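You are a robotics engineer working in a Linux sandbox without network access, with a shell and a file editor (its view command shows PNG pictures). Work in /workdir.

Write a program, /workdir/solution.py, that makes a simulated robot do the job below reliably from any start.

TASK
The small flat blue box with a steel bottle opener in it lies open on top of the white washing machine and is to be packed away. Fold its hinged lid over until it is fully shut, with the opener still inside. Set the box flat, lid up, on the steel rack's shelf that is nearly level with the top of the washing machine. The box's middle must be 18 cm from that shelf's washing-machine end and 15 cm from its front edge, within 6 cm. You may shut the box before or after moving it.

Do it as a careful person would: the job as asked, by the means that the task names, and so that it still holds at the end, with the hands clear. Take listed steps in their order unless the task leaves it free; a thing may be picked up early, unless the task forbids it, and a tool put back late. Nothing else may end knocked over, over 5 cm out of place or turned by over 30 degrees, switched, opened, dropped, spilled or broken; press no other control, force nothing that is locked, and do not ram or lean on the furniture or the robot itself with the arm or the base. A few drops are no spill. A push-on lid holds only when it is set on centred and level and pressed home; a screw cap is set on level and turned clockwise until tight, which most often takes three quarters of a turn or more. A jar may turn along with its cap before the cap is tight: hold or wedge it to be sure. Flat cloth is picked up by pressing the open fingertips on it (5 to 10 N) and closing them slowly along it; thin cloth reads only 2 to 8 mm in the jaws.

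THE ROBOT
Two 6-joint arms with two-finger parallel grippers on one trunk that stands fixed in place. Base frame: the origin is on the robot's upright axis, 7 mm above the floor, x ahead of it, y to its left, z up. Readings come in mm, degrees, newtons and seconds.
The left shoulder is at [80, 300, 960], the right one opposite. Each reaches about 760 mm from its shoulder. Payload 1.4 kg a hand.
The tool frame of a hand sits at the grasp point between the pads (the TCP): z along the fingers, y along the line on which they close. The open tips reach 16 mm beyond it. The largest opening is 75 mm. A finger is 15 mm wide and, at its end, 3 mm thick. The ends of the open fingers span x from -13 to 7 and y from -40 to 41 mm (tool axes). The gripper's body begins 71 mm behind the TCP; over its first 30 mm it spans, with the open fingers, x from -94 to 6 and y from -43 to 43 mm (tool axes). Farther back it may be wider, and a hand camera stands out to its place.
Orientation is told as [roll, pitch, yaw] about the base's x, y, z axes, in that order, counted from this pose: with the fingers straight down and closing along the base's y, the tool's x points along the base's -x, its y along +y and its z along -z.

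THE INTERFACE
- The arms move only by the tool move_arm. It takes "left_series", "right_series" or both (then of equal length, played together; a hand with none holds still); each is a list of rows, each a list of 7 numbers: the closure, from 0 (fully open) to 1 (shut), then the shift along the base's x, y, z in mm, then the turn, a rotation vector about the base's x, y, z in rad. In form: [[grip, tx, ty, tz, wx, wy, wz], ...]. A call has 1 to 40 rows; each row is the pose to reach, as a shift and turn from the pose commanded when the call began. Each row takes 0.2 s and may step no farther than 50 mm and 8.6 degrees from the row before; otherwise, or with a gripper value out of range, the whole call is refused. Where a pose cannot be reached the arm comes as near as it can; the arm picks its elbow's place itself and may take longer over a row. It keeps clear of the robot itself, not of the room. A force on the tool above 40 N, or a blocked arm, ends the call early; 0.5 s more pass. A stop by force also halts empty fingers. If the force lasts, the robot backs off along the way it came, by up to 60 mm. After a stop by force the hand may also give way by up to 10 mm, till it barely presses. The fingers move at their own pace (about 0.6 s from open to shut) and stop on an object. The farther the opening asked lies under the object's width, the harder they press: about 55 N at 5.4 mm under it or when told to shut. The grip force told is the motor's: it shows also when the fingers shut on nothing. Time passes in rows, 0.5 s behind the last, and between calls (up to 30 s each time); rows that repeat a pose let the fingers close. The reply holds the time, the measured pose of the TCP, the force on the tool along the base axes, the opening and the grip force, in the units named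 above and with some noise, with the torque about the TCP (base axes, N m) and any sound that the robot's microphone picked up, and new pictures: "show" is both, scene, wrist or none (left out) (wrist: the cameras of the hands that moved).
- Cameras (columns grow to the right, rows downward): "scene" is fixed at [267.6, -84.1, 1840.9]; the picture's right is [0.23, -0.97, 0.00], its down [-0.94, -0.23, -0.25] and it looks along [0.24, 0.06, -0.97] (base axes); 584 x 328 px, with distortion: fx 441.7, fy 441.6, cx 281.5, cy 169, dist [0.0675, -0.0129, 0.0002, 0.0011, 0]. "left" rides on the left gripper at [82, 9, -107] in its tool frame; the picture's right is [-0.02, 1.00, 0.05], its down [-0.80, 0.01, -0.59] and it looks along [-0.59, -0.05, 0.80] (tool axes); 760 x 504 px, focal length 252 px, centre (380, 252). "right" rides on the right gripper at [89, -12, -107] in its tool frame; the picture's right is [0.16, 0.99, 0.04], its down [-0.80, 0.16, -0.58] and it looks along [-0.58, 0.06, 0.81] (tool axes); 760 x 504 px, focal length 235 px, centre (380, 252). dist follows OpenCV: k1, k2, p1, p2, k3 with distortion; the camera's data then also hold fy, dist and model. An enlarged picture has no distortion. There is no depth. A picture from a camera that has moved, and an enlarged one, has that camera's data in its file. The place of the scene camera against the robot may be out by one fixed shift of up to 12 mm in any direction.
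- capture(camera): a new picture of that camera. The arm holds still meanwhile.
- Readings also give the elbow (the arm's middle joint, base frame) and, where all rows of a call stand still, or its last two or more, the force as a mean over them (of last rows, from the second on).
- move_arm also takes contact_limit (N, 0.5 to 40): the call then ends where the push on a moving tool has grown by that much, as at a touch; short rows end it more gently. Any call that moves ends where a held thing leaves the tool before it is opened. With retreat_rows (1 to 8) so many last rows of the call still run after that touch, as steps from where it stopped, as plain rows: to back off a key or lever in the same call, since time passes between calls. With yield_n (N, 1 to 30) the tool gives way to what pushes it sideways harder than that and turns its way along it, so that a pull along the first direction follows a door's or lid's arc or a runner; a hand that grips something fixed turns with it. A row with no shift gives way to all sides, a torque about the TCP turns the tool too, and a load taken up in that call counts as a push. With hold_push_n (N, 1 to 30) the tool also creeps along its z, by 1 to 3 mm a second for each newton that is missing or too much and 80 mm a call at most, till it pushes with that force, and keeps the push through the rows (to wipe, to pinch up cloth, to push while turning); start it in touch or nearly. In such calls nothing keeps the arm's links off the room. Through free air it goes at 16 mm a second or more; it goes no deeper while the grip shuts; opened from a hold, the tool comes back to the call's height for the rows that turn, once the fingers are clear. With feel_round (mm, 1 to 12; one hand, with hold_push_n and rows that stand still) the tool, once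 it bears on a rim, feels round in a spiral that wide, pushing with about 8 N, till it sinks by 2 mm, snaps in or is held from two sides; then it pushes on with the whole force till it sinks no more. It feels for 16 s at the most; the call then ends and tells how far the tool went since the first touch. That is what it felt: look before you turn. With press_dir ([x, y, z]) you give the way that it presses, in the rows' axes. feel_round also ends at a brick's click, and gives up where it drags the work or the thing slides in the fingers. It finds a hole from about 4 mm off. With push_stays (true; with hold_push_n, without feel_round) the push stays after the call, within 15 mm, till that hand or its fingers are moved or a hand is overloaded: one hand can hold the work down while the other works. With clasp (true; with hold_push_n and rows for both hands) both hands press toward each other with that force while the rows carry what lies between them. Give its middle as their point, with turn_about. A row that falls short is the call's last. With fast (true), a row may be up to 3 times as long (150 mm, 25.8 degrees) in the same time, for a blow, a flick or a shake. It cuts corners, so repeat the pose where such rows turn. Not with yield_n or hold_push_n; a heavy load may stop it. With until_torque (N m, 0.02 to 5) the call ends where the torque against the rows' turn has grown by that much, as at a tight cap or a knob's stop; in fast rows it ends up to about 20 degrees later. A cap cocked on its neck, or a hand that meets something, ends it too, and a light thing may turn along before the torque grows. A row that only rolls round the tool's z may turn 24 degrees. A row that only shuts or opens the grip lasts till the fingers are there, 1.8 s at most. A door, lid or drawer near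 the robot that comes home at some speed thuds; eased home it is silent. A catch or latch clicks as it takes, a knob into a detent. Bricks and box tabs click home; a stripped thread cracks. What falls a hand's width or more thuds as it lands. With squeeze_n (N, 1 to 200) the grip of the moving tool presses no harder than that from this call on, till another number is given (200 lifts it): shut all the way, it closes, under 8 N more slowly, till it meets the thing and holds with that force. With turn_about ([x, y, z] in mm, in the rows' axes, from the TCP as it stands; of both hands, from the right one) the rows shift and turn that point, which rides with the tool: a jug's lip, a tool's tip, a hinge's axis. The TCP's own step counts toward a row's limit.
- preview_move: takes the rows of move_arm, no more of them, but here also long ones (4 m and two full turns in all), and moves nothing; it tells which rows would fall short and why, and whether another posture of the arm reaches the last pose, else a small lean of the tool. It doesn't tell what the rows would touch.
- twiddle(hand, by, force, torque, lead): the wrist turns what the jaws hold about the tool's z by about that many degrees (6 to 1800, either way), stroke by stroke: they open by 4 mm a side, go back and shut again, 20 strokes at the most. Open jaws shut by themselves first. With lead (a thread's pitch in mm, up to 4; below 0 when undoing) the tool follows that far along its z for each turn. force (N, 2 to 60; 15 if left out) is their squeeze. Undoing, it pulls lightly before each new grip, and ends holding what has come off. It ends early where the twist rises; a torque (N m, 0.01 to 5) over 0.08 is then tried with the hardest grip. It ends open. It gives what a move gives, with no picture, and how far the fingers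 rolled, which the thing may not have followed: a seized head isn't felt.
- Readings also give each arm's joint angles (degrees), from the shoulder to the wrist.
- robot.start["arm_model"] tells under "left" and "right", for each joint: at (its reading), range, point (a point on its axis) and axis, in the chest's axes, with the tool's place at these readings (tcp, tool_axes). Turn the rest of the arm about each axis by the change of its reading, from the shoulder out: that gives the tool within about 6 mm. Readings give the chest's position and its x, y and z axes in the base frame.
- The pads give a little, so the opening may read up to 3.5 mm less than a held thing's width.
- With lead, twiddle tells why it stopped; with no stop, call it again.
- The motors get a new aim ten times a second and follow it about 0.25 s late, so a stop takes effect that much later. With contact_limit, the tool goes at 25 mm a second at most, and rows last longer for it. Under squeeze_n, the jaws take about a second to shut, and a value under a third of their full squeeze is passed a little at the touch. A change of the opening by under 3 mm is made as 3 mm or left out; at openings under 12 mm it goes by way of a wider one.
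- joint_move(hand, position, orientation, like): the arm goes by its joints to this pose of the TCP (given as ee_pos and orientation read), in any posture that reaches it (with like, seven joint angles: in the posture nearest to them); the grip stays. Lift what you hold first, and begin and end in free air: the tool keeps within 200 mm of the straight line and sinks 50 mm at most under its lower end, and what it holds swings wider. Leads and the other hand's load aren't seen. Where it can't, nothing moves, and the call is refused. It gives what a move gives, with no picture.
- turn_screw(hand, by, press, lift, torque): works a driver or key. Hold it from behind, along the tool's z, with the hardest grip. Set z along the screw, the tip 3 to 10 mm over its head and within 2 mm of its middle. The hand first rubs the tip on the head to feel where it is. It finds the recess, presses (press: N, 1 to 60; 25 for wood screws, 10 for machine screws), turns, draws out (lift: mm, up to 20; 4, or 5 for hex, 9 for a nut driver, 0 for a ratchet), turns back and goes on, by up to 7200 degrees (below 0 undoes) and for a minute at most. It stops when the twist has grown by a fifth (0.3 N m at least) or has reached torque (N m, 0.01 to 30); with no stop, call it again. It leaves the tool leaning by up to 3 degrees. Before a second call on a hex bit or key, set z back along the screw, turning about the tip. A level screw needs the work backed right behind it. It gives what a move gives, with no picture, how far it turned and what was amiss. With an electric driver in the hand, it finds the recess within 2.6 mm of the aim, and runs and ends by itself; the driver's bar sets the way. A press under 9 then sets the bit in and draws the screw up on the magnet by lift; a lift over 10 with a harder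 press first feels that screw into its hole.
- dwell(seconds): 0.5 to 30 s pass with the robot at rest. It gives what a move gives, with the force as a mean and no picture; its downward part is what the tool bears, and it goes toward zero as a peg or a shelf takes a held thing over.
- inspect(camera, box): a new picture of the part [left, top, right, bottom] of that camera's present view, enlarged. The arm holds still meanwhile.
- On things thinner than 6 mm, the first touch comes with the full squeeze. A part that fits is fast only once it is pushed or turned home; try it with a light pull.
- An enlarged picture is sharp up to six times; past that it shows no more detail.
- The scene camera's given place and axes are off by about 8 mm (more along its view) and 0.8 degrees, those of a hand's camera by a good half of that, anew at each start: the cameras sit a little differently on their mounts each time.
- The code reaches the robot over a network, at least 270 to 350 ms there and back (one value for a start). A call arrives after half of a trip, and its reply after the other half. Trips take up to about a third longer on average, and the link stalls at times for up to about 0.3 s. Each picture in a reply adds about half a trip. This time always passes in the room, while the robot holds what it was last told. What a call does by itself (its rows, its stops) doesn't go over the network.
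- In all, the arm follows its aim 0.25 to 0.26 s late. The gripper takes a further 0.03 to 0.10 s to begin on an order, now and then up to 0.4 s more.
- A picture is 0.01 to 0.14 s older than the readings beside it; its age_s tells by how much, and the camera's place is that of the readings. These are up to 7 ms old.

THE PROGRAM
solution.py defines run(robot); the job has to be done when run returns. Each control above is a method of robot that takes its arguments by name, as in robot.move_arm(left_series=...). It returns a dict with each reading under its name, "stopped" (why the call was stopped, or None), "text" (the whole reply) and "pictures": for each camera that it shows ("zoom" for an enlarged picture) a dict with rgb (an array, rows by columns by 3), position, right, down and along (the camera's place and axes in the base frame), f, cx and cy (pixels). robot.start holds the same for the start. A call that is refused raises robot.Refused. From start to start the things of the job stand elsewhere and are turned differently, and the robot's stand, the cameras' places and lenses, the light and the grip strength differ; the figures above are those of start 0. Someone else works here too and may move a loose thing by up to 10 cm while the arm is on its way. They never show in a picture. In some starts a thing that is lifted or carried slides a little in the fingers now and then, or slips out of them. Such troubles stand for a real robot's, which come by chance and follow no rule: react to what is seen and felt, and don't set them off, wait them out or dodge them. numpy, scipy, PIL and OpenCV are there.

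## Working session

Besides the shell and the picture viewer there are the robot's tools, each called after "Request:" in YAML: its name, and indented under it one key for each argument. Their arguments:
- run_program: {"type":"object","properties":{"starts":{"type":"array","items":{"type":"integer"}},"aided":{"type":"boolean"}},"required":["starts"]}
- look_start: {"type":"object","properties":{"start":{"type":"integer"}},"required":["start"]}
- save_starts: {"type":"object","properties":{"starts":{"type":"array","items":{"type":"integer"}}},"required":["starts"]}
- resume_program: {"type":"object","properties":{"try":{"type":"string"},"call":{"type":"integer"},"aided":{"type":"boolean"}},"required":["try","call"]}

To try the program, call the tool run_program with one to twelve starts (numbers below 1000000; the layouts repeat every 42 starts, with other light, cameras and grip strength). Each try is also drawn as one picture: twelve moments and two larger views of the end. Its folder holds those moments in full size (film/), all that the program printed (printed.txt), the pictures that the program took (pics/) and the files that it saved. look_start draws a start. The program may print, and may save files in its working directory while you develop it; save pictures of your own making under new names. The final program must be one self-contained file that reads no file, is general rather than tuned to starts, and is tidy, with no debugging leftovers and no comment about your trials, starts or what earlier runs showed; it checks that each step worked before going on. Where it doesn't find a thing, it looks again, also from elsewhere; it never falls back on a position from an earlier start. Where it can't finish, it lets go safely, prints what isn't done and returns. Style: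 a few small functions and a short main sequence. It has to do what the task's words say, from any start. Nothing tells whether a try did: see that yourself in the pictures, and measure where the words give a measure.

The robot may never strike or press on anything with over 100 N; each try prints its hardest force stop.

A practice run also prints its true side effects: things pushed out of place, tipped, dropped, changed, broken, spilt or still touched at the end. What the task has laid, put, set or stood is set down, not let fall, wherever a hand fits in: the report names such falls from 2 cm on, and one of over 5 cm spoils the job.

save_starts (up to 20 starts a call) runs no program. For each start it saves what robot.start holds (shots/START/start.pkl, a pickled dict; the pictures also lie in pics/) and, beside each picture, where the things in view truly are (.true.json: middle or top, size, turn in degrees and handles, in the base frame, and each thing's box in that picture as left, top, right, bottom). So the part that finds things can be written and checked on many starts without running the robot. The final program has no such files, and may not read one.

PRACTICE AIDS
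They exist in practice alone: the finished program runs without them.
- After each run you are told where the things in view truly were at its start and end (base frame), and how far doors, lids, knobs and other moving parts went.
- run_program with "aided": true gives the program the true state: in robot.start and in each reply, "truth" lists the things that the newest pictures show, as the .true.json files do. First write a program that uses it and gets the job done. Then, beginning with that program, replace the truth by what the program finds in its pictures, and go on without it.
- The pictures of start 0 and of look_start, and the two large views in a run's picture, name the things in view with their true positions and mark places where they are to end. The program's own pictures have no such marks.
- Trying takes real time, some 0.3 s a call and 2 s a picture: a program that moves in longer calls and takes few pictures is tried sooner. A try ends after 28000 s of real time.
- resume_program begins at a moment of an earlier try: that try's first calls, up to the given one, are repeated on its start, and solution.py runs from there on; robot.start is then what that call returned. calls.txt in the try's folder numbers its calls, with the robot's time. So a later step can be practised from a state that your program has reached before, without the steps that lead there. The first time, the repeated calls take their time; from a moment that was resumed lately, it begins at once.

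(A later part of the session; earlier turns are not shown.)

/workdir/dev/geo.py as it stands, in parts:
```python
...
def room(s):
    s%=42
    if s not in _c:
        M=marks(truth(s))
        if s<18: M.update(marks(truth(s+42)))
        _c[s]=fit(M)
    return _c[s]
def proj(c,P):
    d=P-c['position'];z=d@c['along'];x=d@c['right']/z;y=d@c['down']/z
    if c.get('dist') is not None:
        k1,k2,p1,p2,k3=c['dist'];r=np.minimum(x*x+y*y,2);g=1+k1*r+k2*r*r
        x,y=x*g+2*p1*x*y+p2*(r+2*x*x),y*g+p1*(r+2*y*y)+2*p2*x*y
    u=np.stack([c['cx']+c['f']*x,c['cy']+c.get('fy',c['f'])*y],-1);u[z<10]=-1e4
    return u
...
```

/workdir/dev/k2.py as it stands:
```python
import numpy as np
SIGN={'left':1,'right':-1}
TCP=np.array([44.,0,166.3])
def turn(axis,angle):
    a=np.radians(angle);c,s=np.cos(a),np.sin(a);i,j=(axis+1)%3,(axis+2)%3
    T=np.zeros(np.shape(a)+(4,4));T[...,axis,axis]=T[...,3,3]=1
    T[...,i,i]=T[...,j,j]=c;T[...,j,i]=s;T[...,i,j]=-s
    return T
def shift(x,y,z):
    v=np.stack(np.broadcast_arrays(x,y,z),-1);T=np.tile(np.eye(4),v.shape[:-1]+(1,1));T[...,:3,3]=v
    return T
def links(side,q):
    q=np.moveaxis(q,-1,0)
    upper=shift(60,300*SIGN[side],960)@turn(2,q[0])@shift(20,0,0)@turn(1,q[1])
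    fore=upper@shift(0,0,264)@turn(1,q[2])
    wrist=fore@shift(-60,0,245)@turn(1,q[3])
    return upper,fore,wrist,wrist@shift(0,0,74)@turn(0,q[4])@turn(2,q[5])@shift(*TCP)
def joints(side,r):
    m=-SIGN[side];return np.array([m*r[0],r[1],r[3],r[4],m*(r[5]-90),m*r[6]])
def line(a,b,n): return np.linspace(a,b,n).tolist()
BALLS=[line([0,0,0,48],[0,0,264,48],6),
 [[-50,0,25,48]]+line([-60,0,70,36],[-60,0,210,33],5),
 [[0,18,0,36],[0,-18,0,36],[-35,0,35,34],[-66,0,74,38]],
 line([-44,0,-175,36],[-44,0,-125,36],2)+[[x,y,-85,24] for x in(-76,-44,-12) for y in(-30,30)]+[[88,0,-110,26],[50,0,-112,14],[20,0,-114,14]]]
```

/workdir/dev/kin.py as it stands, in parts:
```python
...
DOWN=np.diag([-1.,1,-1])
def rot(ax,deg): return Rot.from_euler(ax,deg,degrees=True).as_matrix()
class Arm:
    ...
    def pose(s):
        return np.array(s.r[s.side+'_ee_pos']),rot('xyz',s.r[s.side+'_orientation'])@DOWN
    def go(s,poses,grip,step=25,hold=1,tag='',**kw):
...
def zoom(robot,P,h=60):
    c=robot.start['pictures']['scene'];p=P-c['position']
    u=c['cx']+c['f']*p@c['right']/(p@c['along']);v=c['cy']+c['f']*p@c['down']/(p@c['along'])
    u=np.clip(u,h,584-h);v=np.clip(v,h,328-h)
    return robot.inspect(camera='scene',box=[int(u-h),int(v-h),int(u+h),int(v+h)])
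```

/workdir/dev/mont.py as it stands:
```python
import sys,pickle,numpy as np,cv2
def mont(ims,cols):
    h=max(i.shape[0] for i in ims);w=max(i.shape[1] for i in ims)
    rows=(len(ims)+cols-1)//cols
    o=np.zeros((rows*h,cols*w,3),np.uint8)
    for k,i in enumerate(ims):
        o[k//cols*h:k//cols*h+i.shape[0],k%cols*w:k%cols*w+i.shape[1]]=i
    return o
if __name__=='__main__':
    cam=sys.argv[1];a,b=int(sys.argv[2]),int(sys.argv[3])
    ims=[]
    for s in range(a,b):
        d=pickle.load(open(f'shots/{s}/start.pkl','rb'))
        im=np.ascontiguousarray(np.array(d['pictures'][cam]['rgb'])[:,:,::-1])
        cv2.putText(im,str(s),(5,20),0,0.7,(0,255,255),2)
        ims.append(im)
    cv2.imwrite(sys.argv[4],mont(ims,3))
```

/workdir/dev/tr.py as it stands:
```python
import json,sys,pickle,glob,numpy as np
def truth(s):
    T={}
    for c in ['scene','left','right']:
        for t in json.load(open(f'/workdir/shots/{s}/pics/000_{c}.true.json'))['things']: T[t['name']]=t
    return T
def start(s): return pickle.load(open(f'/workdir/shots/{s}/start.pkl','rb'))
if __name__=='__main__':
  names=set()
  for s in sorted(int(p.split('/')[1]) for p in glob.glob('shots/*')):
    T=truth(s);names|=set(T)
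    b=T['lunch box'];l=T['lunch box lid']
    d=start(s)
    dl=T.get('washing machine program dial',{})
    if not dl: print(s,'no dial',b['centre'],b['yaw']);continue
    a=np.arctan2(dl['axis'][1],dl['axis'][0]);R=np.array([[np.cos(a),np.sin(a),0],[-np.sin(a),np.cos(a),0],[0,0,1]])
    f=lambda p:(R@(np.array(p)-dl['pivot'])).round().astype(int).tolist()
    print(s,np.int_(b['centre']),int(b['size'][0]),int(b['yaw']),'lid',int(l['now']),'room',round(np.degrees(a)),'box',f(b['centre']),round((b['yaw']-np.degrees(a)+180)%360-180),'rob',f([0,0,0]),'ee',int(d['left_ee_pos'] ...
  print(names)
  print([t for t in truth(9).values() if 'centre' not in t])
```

View /workdir/dev/m1.png

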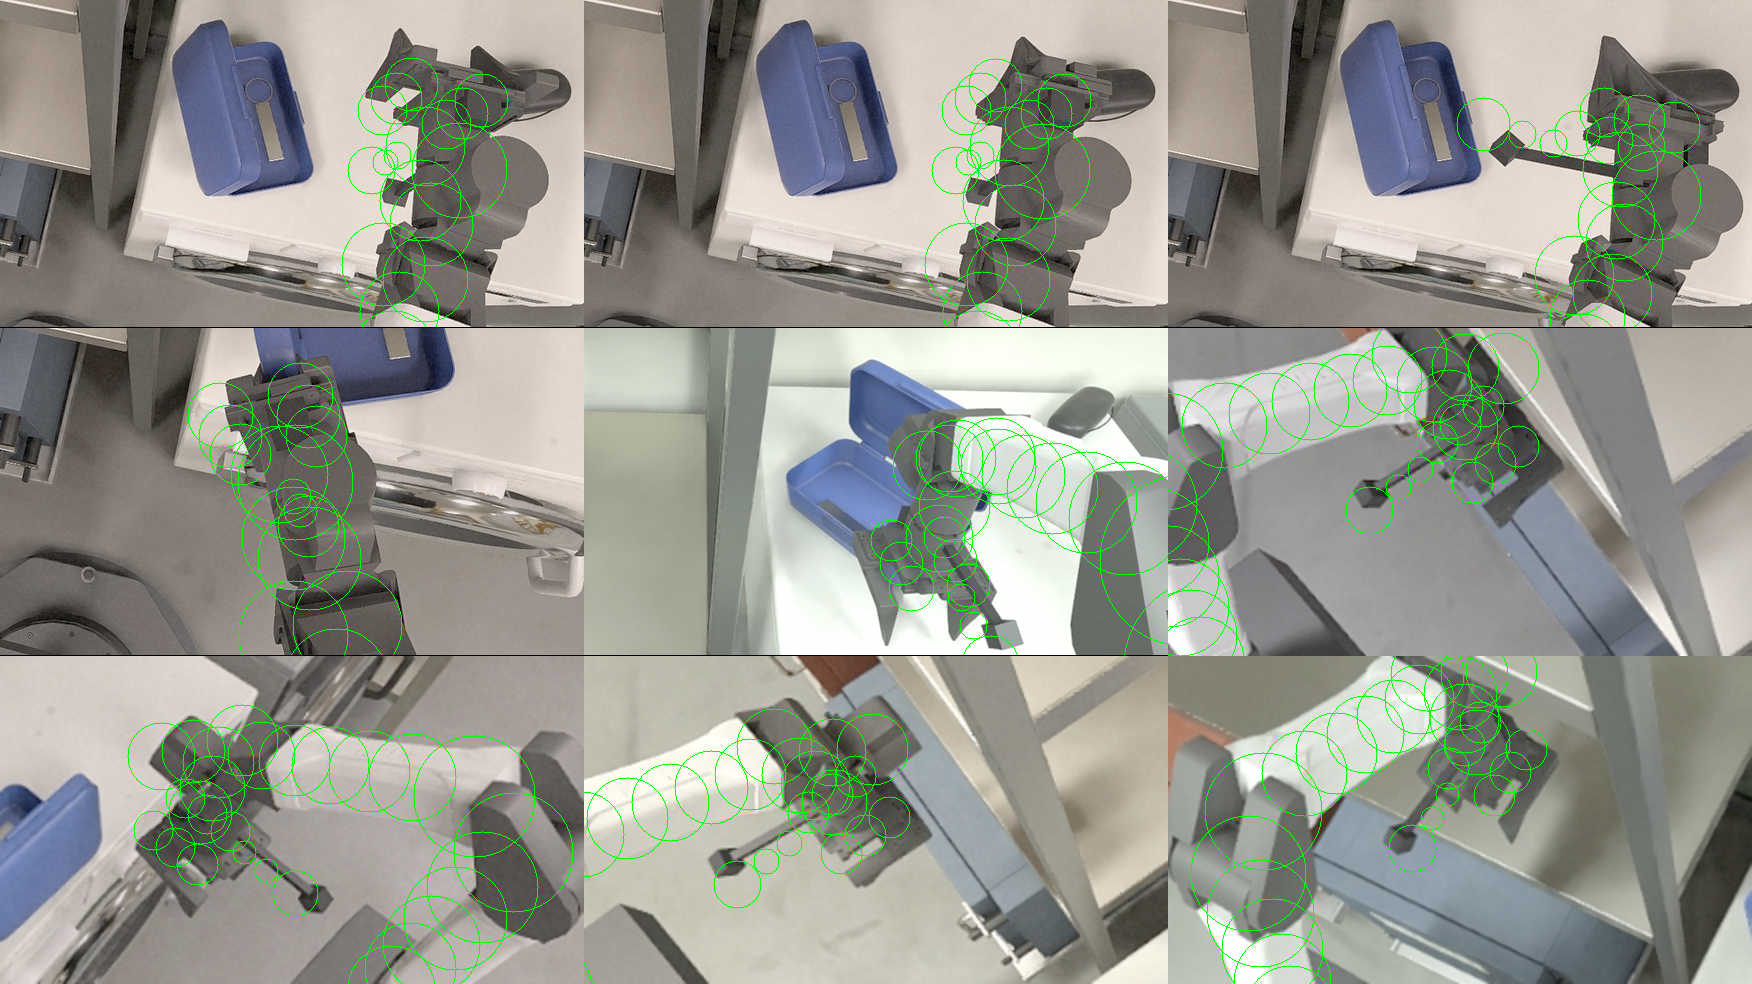

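```bash
cd /workdir/dev; cat >> k2.py <<'E'
def ik(side,T):
    w=T[...,:3,3]-T[...,:3,:3]@TCP-[60,300*SIGN[side],960]
    yaw=np.arctan2(w[...,1],w[...,0]);R=turn(2,-np.degrees(yaw))@T
    pitch=np.arctan2(R[...,0,2],R[...,2,2])
    r=np.hypot(w[...,0],w[...,1])-20-74*np.sin(pitch);h=w[...,2]-74*np.cos(pitch)
    with np.errstate(invalid='ignore'): e=np.arccos((r*r+h*h-264**2-252.24**2)/(2*264*252.24))
    a2=np.arctan2(r,h)-np.arctan2(252.24*np.sin(e),264+252.24*np.cos(e));a3=e+np.arctan2(60,245)
    q=np.degrees(np.stack([yaw,a2,a3,pitch-a2-a3,-np.arcsin(R[...,1,2].clip(-1,1)),np.arctan2(R[...,1,0],R[...,1,1])],-1))
    return (q+180)%360-180
def jac(side,q):
    T=links(side,q)[3];D=links(side,q+np.eye(6)*.01)[3];e=np.radians(.01)
    W=D[:,:3,:3]@T[:3,:3].T
    return np.c_[(D[:,:3,3]-T[:3,3])/1000,W[:,2,1],W[:,0,2],W[:,1,0]].T/e
def mk(p,R):
    T=np.eye(4);T[:3,:3]=R;T[:3,3]=p;return T
E
cat > e3.py <<'E'
def run(robot):
    B=rot('z',22);o=np.array([580,-213,843.])
    P=lambda *v:o+B@np.array(v,float)
    a=Arm(robot,'right');a.cp=a.cp+[0,0,8]
    R=rot('y',-12)@DOWN
    a.go([(P(-55,-42,150),R),(P(-55,-42,85),R)],1,step=15,tag='over',show='both')
    q0=ik('right',mk(*a.pose()));J=jac('right',q0);K=np.array([80,80,80,10,10,10.]);p0=a.pose()[0]
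    for F in (5,10,15,20,25,30,35):
        T=links('right',q0+np.degrees(J[2]*-F/K))[3]
        r=a.go([(T[:3,3],T[:3,:3])],1,step=8,hold=2,tag=f'F{F}',show='wrist')
        q=joints('right',r['right_joint angles'])
        print('   moved',(a.pose()[0]-p0).round(1),'dq',(ik('right',T)-q).round(1),'tau',(jac('right',q).T@np.r_[r['right_wrist_force'],r['right_ft_torque']]).round(2),[k for k in r if 'left' not in k and 'right' not in k][3:])
    a.go([(P(-55,-42,85),R),(P(-55,-42,150),R),(P(-130,-140,180),R)],1,tag='over',show='both');zoom(robot,o,45)
E
cat kin.py k2.py e3.py > ../solution.py
```

```text
(no output)
```

Request:
resume_program:
  try: "008_start0"
  call: 29
  aided: true

```text
start 0: the program ran to its end; ended at 84 s after 10 calls; force stops 0; side effects: none; picture: runs/009_start0/film.png
truly, at the start (base frame, mm): lunch box middle [574.0, -211.0, 864.0], turned 25.0 degrees; lunch box lid middle [544.0, -146.0, 961.0], turned to 75.0 degrees (shut 0.0, open 105.0); washing machine program dial middle [418.0, -389.0, 769.0], turned to 0.0 degrees (shut 0.0, open 315.0); washing machine soap drawer middle [504.0, -206.0, 762.0], slid to 0.0 (shut 0.0, open 200.0); bottle opener middle [587.0, -238.0, 849.0], turned 25.0 degrees; washing machine power button middle [431.0, -544.0, 753.0], slid to -0.0 (shut 0.0, open 2.0); washing machine start button middle [434.0, -649.0, 753.0], slid to -0.0 (shut 0.0, open 2.0); glasses case middle [698.0, -554.0, 863.0], turned -71.0 degrees; blue hot box upper catch middle [350.0, 136.0, 508.0], turned to -0.0 degrees (shut 0.0, open 90.0)
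truly, at the end (base frame, mm): lunch box middle [595.0, -202.0, 864.0], turned 26.0 degrees; lunch box lid middle [596.0, -204.0, 911.0], turned to 2.6 degrees (shut 0.0, open 105.0); washing machine soap drawer middle [504.0, -206.0, 762.0], slid to 0.0 (shut 0.0, open 200.0); washing machine program dial middle [418.0, -389.0, 769.0], turned to 0.0 degrees (shut 0.0, open 315.0); glasses case middle [698.0, -554.0, 863.0], turned -71.0 degrees; blue hot box upper catch middle [350.0, 136.0, 508.0], turned to -0.0 degrees (shut 0.0, open 90.0)
truly, parts that move: lunch box lid turns from 0 (shut) to 105 (open) degrees: 75 at the start, 2.1 to 105 on the way, 2.6 at the end; washing machine program dial turns from 0 (shut) to 315 (open) degrees: 0 at the start, 0 to 0 on the way, 0 at the end; washing machine soap drawer slides from 0 (shut) to 200 (open) mm: 0 at the start, 0 to 0 on the way, 0 at the end; washing machine power button slides from 0 (shut) to 2 (open) mm: -0 at the start, -0 to -0 on the way, -0 at the end; washing machine start button slides from 0 (shut) to 2 (open) mm: -0 at the start, -0 to -0 on the way, -0 at the end; blue hot box upper catch turns from 0 (shut) to 90 (open) degrees: -0 at the start, -0 to -0 on the way, -0 at the end
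0.2 -3.3 -0.1] F [-3.0, -0.3, -1.9] w 0.0 None ['right hand out of reach, approached as far as the arm can: row 2 (row 2: joint 4 at its end (1 is at the shoulder); short by 7.0 mm and 1.0 degrees)']
   box [[580.0, -213.0, 864.0], 22.0, 0] 2.6
   moved [-2.8 -1.   4.4] dq [ 0.1  1.   3.3 -1.1  0.1 -0. ] tau [-0.09  0.7   0.8   0.76  0.07 -0.04] ['chest position', 'chest axes', 'truth', 'pictures']
F10 err [ 1.8 -0.5 23.1] [ 0.1 -3.6  0.1] F [5.8, -0.5, 1.2] w 0.0 None []
   box [[580.0, -213.0, 864.0], 22.0, 0] 2.6
   moved [ -9.3  -1.2 -11.8] dq [0.1 2.8 0.1 0.6 0.  0.2] tau [-0.3  -0.31 -1.01 -1.37  0.11 -0.02] ['chest position', 'chest axes', 'truth', 'pictures']
F15 err [ 2.6 -0.8 26.9] [ 0.2 -4.1 -0. ] F [-3.5, 0.1, -1.8] w 0.0 None []
   box [[580.0, -213.0, 864.0], 22.0, 0] 2.6
   moved [-15.1  -1.8 -24.6] dq [0.1 3.4 0.1 0.7 0.2 0.1] tau [ 0.06  0.7   0.88  0.82 -0.05  0.03] ['chest position', 'chest axes', 'truth', 'pictures']
F20 err [ 2.1 -0.4 25.5] [ 0.2 -4.1  0.1] F [0.4, 0.3, -0.2] w 0.0 None []
   box [[580.0, -213.0, 864.0], 22.0, 0] 2.6
   moved [-22.8  -1.8 -42. ] dq [ 0.1  5.  -3.1  2.3  0.2  0.2] tau [ 0.13  0.07 -0.04 -0.12 -0.08  0.02] ['chest position', 'chest axes', 'truth', 'pictures']
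F25 err [ 3.6  0.2 31.5] [ 0.2 -5.3  0.2] F [1.7, -0.7, 1.2] w 0.0 None ['right hand out of reach, approached as far as the arm can: row 3 (row 3: joint 4 at its end (1 is at the shoulder); short by 3.0 mm and 2.0 degrees)']
   box [[580.0, -213.0, 864.0], 22.0, 0] 2.6
   moved [-29.1  -1.5 -51.2] dq [-0.   6.  -3.4  2.6  0.2  0.2] tau [-0.36 -0.51 -0.52 -0.36  0.1  -0.  ] ['chest position', 'chest axes', 'truth', 'pictures']
F30 err [ 1.4 -0.8 29.7] [ 0.3 -4.9  0.2] F [-4.8, 0.0, -1.0] w 0.0 None []
   box [[580.0, -213.0, 864.0], 22.0, 0] 2.6
   moved [-39.6  -2.9 -67.7] dq [ 0.1  7.2 -5.9  3.6  0.2  0.3] tau [-0.02  0.57  1.1   1.14 -0.02  0.07] ['chest position', 'chest axes', 'truth', 'pictures']
F35 err [ 2.1 -0.7 29.6] [ 0.3 -5.5  0.2] F [-4.1, -0.4, 0.2] w 0.0 None []
   box [[580.0, -213.0, 864.0], 22.0, 0] 2.6
   moved [-47.7  -3.2 -81.7] dq [ 0.1  8.4 -7.9  4.9  0.2  0.3] tau [-0.15  0.06  0.73  0.97  0.   -0.  ] ['chest position', 'chest axes', 'truth', 'pictures']
over err [ 38.  116.5 -30.2] [ 0.  -6.4  0.6] F [-0.5, -0.4, -0.1] w 0.0 None ['right hand out of reach, approached as far as the arm can: row 5 (row 5: joint 4 at its end (1 is at the shoulder); short by 10.0 mm and 0.0 degrees)']
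   box [[595.0, -202.0, 864.0], 26.0, 0] 2.6
```

```bash
cd /workdir/dev; cat > e3.py <<'E'
def run(robot):
    B=rot('z',22);o=np.array([580,-213,843.])
    P=lambda *v:o+B@np.array(v,float)
    a=Arm(robot,'right');a.cp=P(-100,-140,200);a.cR=rot('z',25)@rot('y',-40)@DOWN
    a.cp=np.array([574,-211,843.])+rot('z',25)@[-100,-140,200]
    R=rot('y',-22)@DOWN
    a.go([(P(-60,-42,130),rot('y',-35)@DOWN),(P(-60,-42,82),R)],1,step=15,tag='over',show='both')
    q0=ik('right',mk(*a.pose()));J=jac('right',q0);K=np.array([80,80,80,10,10,10.]);p0=a.pose()[0];print(q0.round(),p0)
    for F in (6,12,18,24,30):
        T=links('right',q0+np.degrees(J[2]*-F/K))[3]
        r=a.go([(T[:3,3],T[:3,:3])],1,step=8,hold=2,tag=f'F{F}',show='wrist')
        q=joints('right',r['right_joint angles'])
        print('   mv',(a.pose()[0]-p0).round(1),'dq',(ik('right',T)-q).round(1)[1:4],'tau',(jac('right',q).T@np.r_[r['right_wrist_force'],r['right_ft_torque']]).round(2)[1:4],[k for k in r if 'left' not in k and 'right' not in k and 'chest' not in k][3:-2])
    a.go([(P(-60,-42,82),R),(P(-60,-42,130),rot('y',-35)@DOWN),(P(-130,-140,180),rot('y',-45)@DOWN)],1,tag='over',show='both');zoom(robot,o,45)
E
cat kin.py k2.py e3.py > ../solution.py; python3 -c "
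from kin import *
from k2 import *
B=rot('z',22);o=np.array([580,-213,843.])
for p,a in (((-60,-42,130),35),((-60,-42,82),22),((-130,-140,180),45)):
    q=ik('right',mk(o+B@p,rot('y',-a)@DOWN));print(q.round(),(q+np.degrees(jac('right',q)[2]*-30/np.array([80,80,80,10,10,10.]))).round())
B=rot('z',25);o=np.array([574,-211,843.]);R=B@rot('y',-40)@DOWN
p=o+B@[0,-40,50];q=ik('right',mk(p+[23.7,1.3,42.5],Rot.from_rotvec(np.radians([.6,-7.7,.5])).as_matrix()@R));dq=ik('right',mk(p,R))-q
print(q.round(),dq.round(1),jac('right',q)[:3].T@[1,.3,6.5])
"
```

```text
[ 3. 24. 81. 40.  2.  3.] [ 3. 34. 89. 57.  1.  3.]
[ 3. 37. 68. 53.  1.  3.] [ 3. 47. 74. 61.  1.  3.]
[-14.  12.  91.  34. -10. -10.] [-14.  21.  99.  57.  -7. -10.]
[  3.  34.  80.  20. -15. -18.] [0.1 2.2 2.4 3.1 0.6 0.3] [ 0.11228391 -3.51183393 -2.77069985 -1.11209166 -0.15429756 -0.02050868]
```

```bash
cd /workdir/dev; sed -i 's/\[80,80,80,10,10,10.\]/[80,80,80,20,10,10.]/' e3.py; cat kin.py k2.py e3.py > ../solution.py
```

```text
(no output)
```

Request:
resume_program:
  try: "008_start0"
  call: 29
  aided: true

```text
start 0: the program ran to its end; ended at 85 s after 8 calls; force stops 0; side effects: none; picture: runs/010_start0/film.png
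truly, at the start (base frame, mm): lunch box middle [574.0, -211.0, 864.0], turned 25.0 degrees; lunch box lid middle [544.0, -146.0, 961.0], turned to 75.0 degrees (shut 0.0, open 105.0); washing machine program dial middle [418.0, -389.0, 769.0], turned to 0.0 degrees (shut 0.0, open 315.0); washing machine soap drawer middle [504.0, -206.0, 762.0], slid to 0.0 (shut 0.0, open 200.0); bottle opener middle [587.0, -238.0, 849.0], turned 25.0 degrees; washing machine power button middle [431.0, -544.0, 753.0], slid to -0.0 (shut 0.0, open 2.0); washing machine start button middle [434.0, -649.0, 753.0], slid to -0.0 (shut 0.0, open 2.0); glasses case middle [698.0, -554.0, 863.0], turned -71.0 degrees; blue hot box upper catch middle [350.0, 136.0, 508.0], turned to -0.0 degrees (shut 0.0, open 90.0)
truly, at the end (base frame, mm): lunch box middle [581.0, -213.0, 864.0], turned 22.0 degrees; lunch box lid middle [582.0, -215.0, 908.0], turned to -0.0 degrees (shut 0.0, open 105.0); washing machine program dial middle [418.0, -389.0, 769.0], turned to 0.0 degrees (shut 0.0, open 315.0); glasses case middle [698.0, -554.0, 863.0], turned -71.0 degrees; washing machine soap drawer middle [504.0, -206.0, 762.0], slid to 0.0 (shut 0.0, open 200.0); blue hot box upper catch middle [350.0, 136.0, 508.0], turned to -0.0 degrees (shut 0.0, open 90.0)
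truly, parts that move: lunch box lid turns from 0 (shut) to 105 (open) degrees: 75 at the start, -0 to 75 on the way, -0 at the end; washing machine program dial turns from 0 (shut) to 315 (open) degrees: 0 at the start, 0 to 0 on the way, 0 at the end; washing machine soap drawer slides from 0 (shut) to 200 (open) mm: 0 at the start, 0 to 0 on the way, 0 at the end; washing machine power button slides from 0 (shut) to 2 (open) mm: -0 at the start, -0 to -0 on the way, -0 at the end; washing machine start button slides from 0 (shut) to 2 (open) mm: -0 at the start, -0 to -0 on the way, -0 at the end; blue hot box upper catch turns from 0 (shut) to 90 (open) degrees: -0 at the start, -0 to -0 on the way, -0 at the end
over err [-0.  -2.  12.5] [-0.  -1.7 -0.1] F [-3.5, -0.1, 2.5] w 0.0 None []
   box [[581.0, -213.0, 864.0], 22.0, 0] 2.3
[ 3. 35. 69. 52.  1.  3.] [ 540.1 -276.4  937.5]
F6 err [10.7 -0.4 22. ] [ 0.2 -4.2 -0.1] F [2.6, -0.1, 7.5] w 0.0 None []
   box [[581.0, -213.0, 864.0], 22.0, 0] 1.9
   mv [-0.2 -0.8 -1.5] dq [2.  1.  1.2] tau [-3.47 -2.88 -0.99] []
F12 err [22.7  0.6 39.8] [ 0.1 -8.4 -0. ] F [0.7, -0.7, 10.1] w 0.0 None []
   box [[581.0, -213.0, 864.0], 22.0, 0] -0.0
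   mv [-0.4 -0.3 -6. ] dq [3.9 1.4 3.1] tau [-4.64 -3.24 -0.69] ['heard']
F18 err [35.7  1.  59.1] [  0.3 -12.3  -0.1] F [-3.9, -0.3, 14.5] w 0.0 None []
   box [[581.0, -213.0, 864.0], 22.0, 0] -0.0
   mv [-0.7 -0.5 -7.8] dq [5.5 3.  3.8] tau [-6.51 -3.44  0.19] []
F24 err [49.3  1.5 77.2] [  0.5 -16.1  -0.1] F [-1.1, 0.0, 21.5] w 0.0 None []
   box [[581.0, -213.0, 864.0], 22.0, 0] -0.0
   mv [-1.5 -0.6 -9.5] dq [7.2 4.4 4.5] tau [-9.76 -6.2  -0.78] []
F30 err [62.3  2.6 89.3] [  0.8 -19.3  -0.1] F [-1.9, -0.4, 26.5] w 0.0 None []
   box [[581.0, -213.0, 864.0], 22.0, 0] -0.0
   mv [ -3.8  -0.2 -16. ] dq [8.6 5.5 5.3] tau [-12.06  -7.49  -0.84] []
over err [-0.5 -1.3 -2.3] [ 0.3  0.9 -0.4] F [2.4, 0.3, -0.6] w 0.0 None []
   box [[581.0, -213.0, 864.0], 22.0, 0] -0.0
```

```bash
cd /workdir/dev
cat > v1.py <<'E'
import numpy as np,cv2,json,glob
from scipy.optimize import least_squares
from k2 import turn,shift
from geo import proj
from mont import mont
def load(f):
    c={k:(np.array(v) if isinstance(v,list) else v) for k,v in json.load(open(f+'.json')).items()};c['rgb']=cv2.imread(f+'.png')[:,:,::-1];return c
def blue(c):
    l=np.log(cv2.GaussianBlur(c['rgb'].astype(np.float32),(0,0),.8)+10)
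    b=l[...,2]-(l[...,0]+l[...,1])/2
    b-=np.median(b[b<np.percentile(b,30)+.15])
    return cv2.morphologyEx((b>.27).astype(np.uint8),cv2.MORPH_OPEN,np.ones((3,3)))
def outline(m):
    cs=cv2.findContours(m,cv2.RETR_EXTERNAL,cv2.CHAIN_APPROX_NONE)[0];A=[cv2.contourArea(c) for c in cs]
    return np.concatenate([c[:,0] for c,a in zip(cs,A) if a>.2*max(A)]).astype(float)
def ring(a,b,r,z):
    t=np.radians(np.arange(4)[:,None]*90+np.linspace(0,90,5));sx=np.array([1,-1,-1,1])[:,None];sy=np.array([1,1,-1,-1])[:,None]
    return np.stack([sx*(a-r)+r*np.cos(t),sy*(b-r)+r*np.sin(t),t*0+z],-1).reshape(-1,3)
def parts(p,lid):
    r,f,D,g,tl,to,th,tp=p
    base=np.r_[ring(102,67,r,42),ring(102-tp,67-tp,r-tp,f),ring(102-tp-.3*f,67-tp-.3*f,r-.3*f,.3*f),ring(102-tp-f,67-tp-f,r-f,0)]
    top=np.r_[ring(102,67,r,43),ring(102,67,r,43+D-g),ring(102-.3*g,67-.3*g,r-.3*g,43+D-.3*g),ring(102-g,67-g,r-g,43+D)]
    tab=lambda z0,z1:np.array([[x,y,z] for x in(-tl,tl) for y in(-67-to,-60) for z in(z0,z1)])
    H=shift(0,69,43.3)@turn(0,-lid)@shift(0,-69,-43.3)
    return [base,tab(42-th,42)]+[P@H[:3,:3].T+H[:3,3] for P in(top,tab(43,43+th))]
def polys(c,Ps,T): return [(lambda u:u[cv2.convexHull(u.astype(np.float32),returnPoints=False)[:,0]])(proj(c,P@T[:3,:3].T+T[:3,3])) for P in Ps]
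def sd(pl,pts):
    o=[]
    for h in pl:
        e=np.roll(h,-1,0)-h;n=np.c_[e[:,1],-e[:,0]]/(np.hypot(*e.T)[:,None]+1e-9)
        o.append((pts@n.T-(n*h).sum(1)).max(1))
    return np.min(o,0)
if __name__=='__main__':
    V=[('004_start0/pics/001_zoom',574,-211,843,25,75,204),('004_start1/pics/001_zoom',544,274,850,-6,105,227),('004_start15/pics/001_zoom',599,-190,845,-112,75,222),('004_start2/pics/001_zoom',595,-302,849,-144,75,223),
       ('006_start0/pics/002_right',574,-211,843,25,75,204),('006_start0/pics/003_right',574,-211,843,25,75,204),(sorted(glob.glob('../runs/008_start0/pics/*right.png'))[1][8:-4],574,-211,843,25,75,204),(sorted(glob.glob('../runs/010_start0/pics/*zoom.png'))[-1][8:-4],581,-213,843,22,0,204),(sorted(glob.glob('../runs/010_start0/pics/*right.png'))[-1][8:-4],581,-213,843,22,0,204)]
    C=[load('../runs/'+v[0]) for v in V];O=[outline(blue(c))[::4] for c in C]
    def pl(x,i):
        v=V[i];d=x[8+6*i:14+6*i];T=shift(*(np.array(v[1:4])+d[:3]))@turn(0,d[3])@turn(1,d[4])@turn(2,v[4]+d[5])@np.diag([v[6]/204]*3+[1])
        return polys(C[i],parts(x[:8],v[5]),T)
    def res(x,k):
        o=[]
        for i in range(len(V)):
            r=sd(pl(x,i),O[i]);o.append(r/np.sqrt(1+(r/k)**2));o.append(x[8+6*i:14+6*i]*([.1]*3+[3 if 'zoom' in V[i][0] else .3]*3))
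        return np.concatenate(o)
    x=np.r_[22,8,30,8,30,6,4,0,np.zeros(6*len(V))]
    for k in (40,10,3): x=least_squares(res,x,args=(k,),max_nfev=15).x
    print(x[:8].round(1));print(x[8:].reshape(-1,6).round(1))
    ims=[]
    for i,c in enumerate(C):
        im=np.ascontiguousarray(c['rgb'][:,:,::-1])
        cv2.polylines(im,[np.int32(p.round()) for p in pl(x,i)],True,(0,255,0));im[np.int32(O[i][:,1]),np.int32(O[i][:,0])]=(0,0,255)
        ims.append(cv2.resize(im,(584,int(im.shape[0]*584/im.shape[1])),interpolation=cv2.INTER_AREA))
    cv2.imwrite('m1.png',mont(ims,3))
E
time python3 v1.py
```

```text
[26.4  2.3 29.1 13.8 27.4  3.9 12.7  8. ]
[[ -1.1 -21.1  -4.9  -0.5  -0.4  -0.5]
 [-20.9  23.9 -15.    0.9  -0.1  -0. ]
 [ -7.7  -4.8  15.    0.3  -0.4  -0.3]
 [ 10.3  -2.6   4.5   0.5  -0.4  -0.9]
 [ 10.7   1.3  -6.7  -2.8  -0.6   1.8]
 [ 10.2   3.4  -6.8  -2.2  -0.9   2. ]
 [ 14.2  -1.1   9.2  -2.6  -0.7  -0.3]
 [ -5.2 -20.8   4.9  -1.2   0.5  -0.6]
 [  9.1  -9.5  -8.   -3.4   0.4   1.8]]
real	0m13.981s
user	0m18.168s
sys	0m0.104s
```

View /workdir/dev/m1.png

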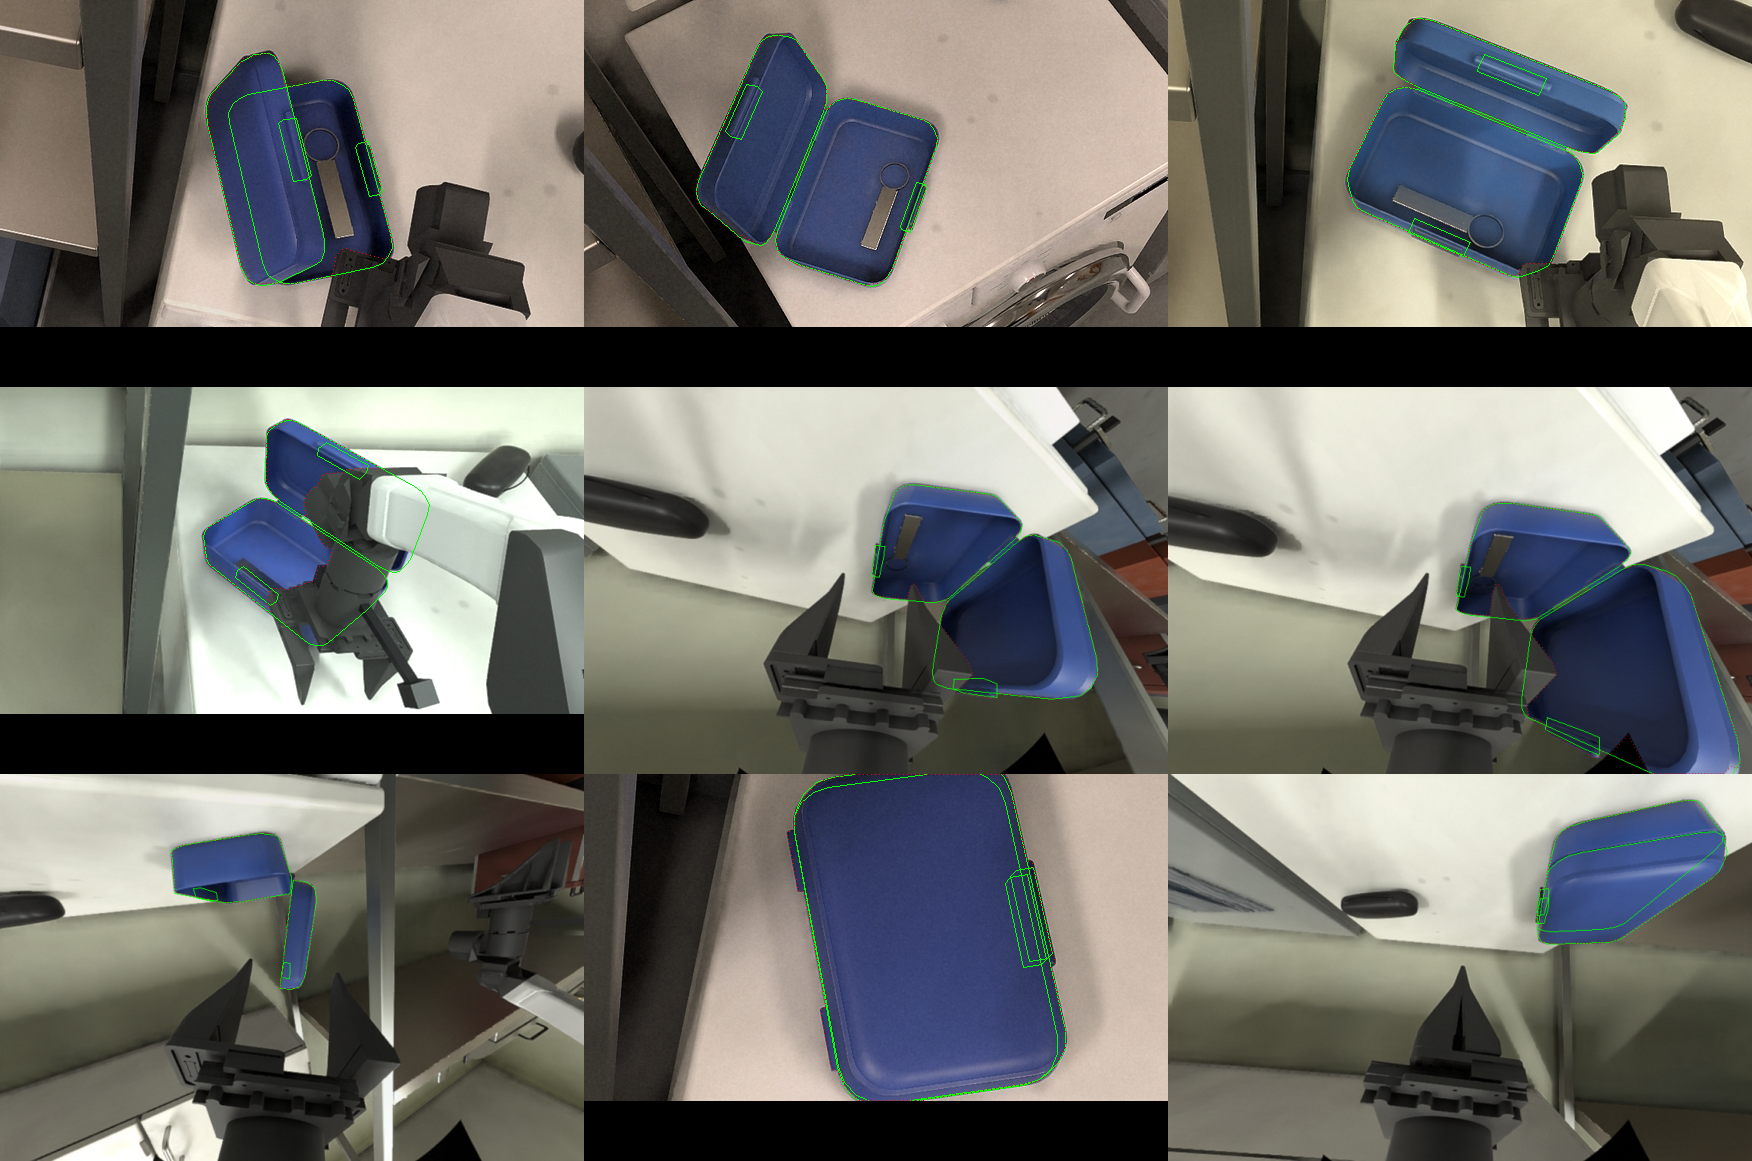

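```bash
cd /workdir/dev
cat > v2.py <<'E'
from geo import *
from k2 import turn,shift
from mont import mont
from scipy.optimize import least_squares
from scipy.ndimage import map_coordinates
import itertools
D=dict(mx0=0,mx1=555,my0=-298,my1=300,sx0=55,sx1=555,sy=375,lip=35,uz=585,px0=55,px1=85,py0=345,cx=245,cz=540,cy=300)
def blocks(d):
    d=dict(zip(D,d));g=lambda *k:[d[a] if isinstance(a,str) else a for a in k]
    return np.array([[g('mx0','my0',-760),g('mx1','my1',74)],[g('sx0','sy',4-d['lip']),g('sx1',1300,4)],[g('sx0','sy',d['uz']-d['lip']),g('sx1',1300,'uz')],[g('px0','py0',-760),g('px1','sy',1000)],[g('cx',-900,'cz'),g(600,'cy',1250)]],float)
def edges(B,N=30):
    P=[];A=[]
    for lo,hi in B:
        for ax in range(3):
            for c in itertools.product((0,1),repeat=2):
                t=np.zeros((N,3));t[:,ax]=np.linspace(.04,.96,N);t[:,[(ax+1)%3,(ax+2)%3]]=c
                P.append(lo+t*(hi-lo));A.append(np.tile(np.eye(3)[ax]*(hi[ax]-lo[ax]>100),(N,1)))
    return np.concatenate(P),np.concatenate(A)
def visible(B,P,eye):
    d=(eye-P)[:,None];a=(B[:,0]+1.5-P[:,None])/d;b=(B[:,1]-1.5-P[:,None])/d
    return ~(np.minimum(a,b).max(-1).clip(0)<np.maximum(a,b).min(-1).clip(None,1)).any(1)
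S=[start(s)['pictures']['scene'] for s in range(60)]
G=[cv2.GaussianBlur(np.log(c['rgb'].astype(np.float32).mean(2)+15),(0,0),.7) for c in S]
def pose(s,x):
    o,a=room(s);return shift(*(o+x[:3]))@turn(2,np.degrees(a))@shift(55,375,4)@turn(2,x[5])@turn(0,x[3])@turn(1,x[4])@shift(-55,-375,-4)
ap=lambda T,P:P@T[:3,:3].T+T[:3,3]
d=np.array(list(D.values()),float);X=np.zeros((60,6))
for it,k in enumerate((14,12,10,8,6,5,4,3,3,3)):
    M=[];P,A=edges(blocks(d))
    for s,c in enumerate(S):
        T=pose(s,X[s]);u=proj(c,ap(T,P));t=proj(c,ap(T,P+A))-u;n=np.c_[t[:,1],-t[:,0]]/(np.hypot(*t.T)[:,None]+1e-9)
        ok=visible(blocks(d),P,ap(np.linalg.inv(T),c['position']))&A.any(1)&(u>3).all(1)&(u<[580,324]).all(1)&(P[:,2]>-300)&(P[:,2]<800)&(P[:,1]<1290)
        i=np.where(ok)[0];o=np.arange(-k,k+.1,.5);q=u[i,None]+o[:,None]*n[i,None];tt=n[i,None,::-1]*[1,-1]
        v=np.mean([map_coordinates(G[s],[(q+j*tt)[...,1],(q+j*tt)[...,0]],order=1,mode='nearest') for j in(-4,-2,0,2,4)],0)
        g=abs(np.gradient(v,axis=1))*2;j=(np.sqrt(g)*np.exp(-(o/k)**2/2)).argmax(1);w=g[np.arange(len(i)),j]>.02
        i=i[w];m=q[w,j[w]];n=n[i];M.append((i,m,n))
        X[s]=least_squares(lambda x:np.r_[((proj(c,ap(pose(s,x),P[i]))-m)*n).sum(1),x*[.05,.05,.1,2,2,2]],X[s],loss='cauchy',f_scale=k/4).x
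    def res(dd):
        P=edges(blocks(dd))[0];return np.concatenate([((proj(c,ap(pose(s,X[s]),P[i]))-m)*n).sum(1) for s,(c,(i,m,n)) in enumerate(zip(S,M))])
    X-=np.median(X,0)
    d=least_squares(res,d,loss='cauchy',f_scale=k/4).x
print(dict(zip(D,d.round(0).tolist())),np.median(abs(res(d))),X.std(0).round(1),abs(X).max(0).round(1))
ims=[];P,A=edges(blocks(d))
for s in (0,2,3,12,16,19,36,44,9):
    c=S[s];T=pose(s,X[s]);im=np.ascontiguousarray(c['rgb'][:,:,::-1])
    for u in proj(c,ap(T,P))[visible(blocks(d),P,ap(np.linalg.inv(T),c['position']))&A.any(1)]: cv2.circle(im,(int(round(u[0])),int(round(u[1]))),1,(0,255,0),-1)
    ims.append(im)
cv2.imwrite('m1.png',mont(ims,3));np.save('X.npy',X)
E
time python3 v2.py
```

```text
{'mx0': 1.0, 'mx1': 557.0, 'my0': -305.0, 'my1': 297.0, 'sx0': 55.0, 'sx1': 561.0, 'sy': 372.0, 'lip': -1.0, 'uz': 592.0, 'px0': 53.0, 'px1': 81.0, 'py0': 343.0, 'cx': 241.0, 'cz': 551.0, 'cy': 277.0} 0.45623004366022335 [11.3 12.2 16.8  0.8  0.6  0.5] [36.7 36.7 40.4  2.3  2.1  1.1]
real	0m18.341s
user	0m23.143s
sys	0m0.570s
```

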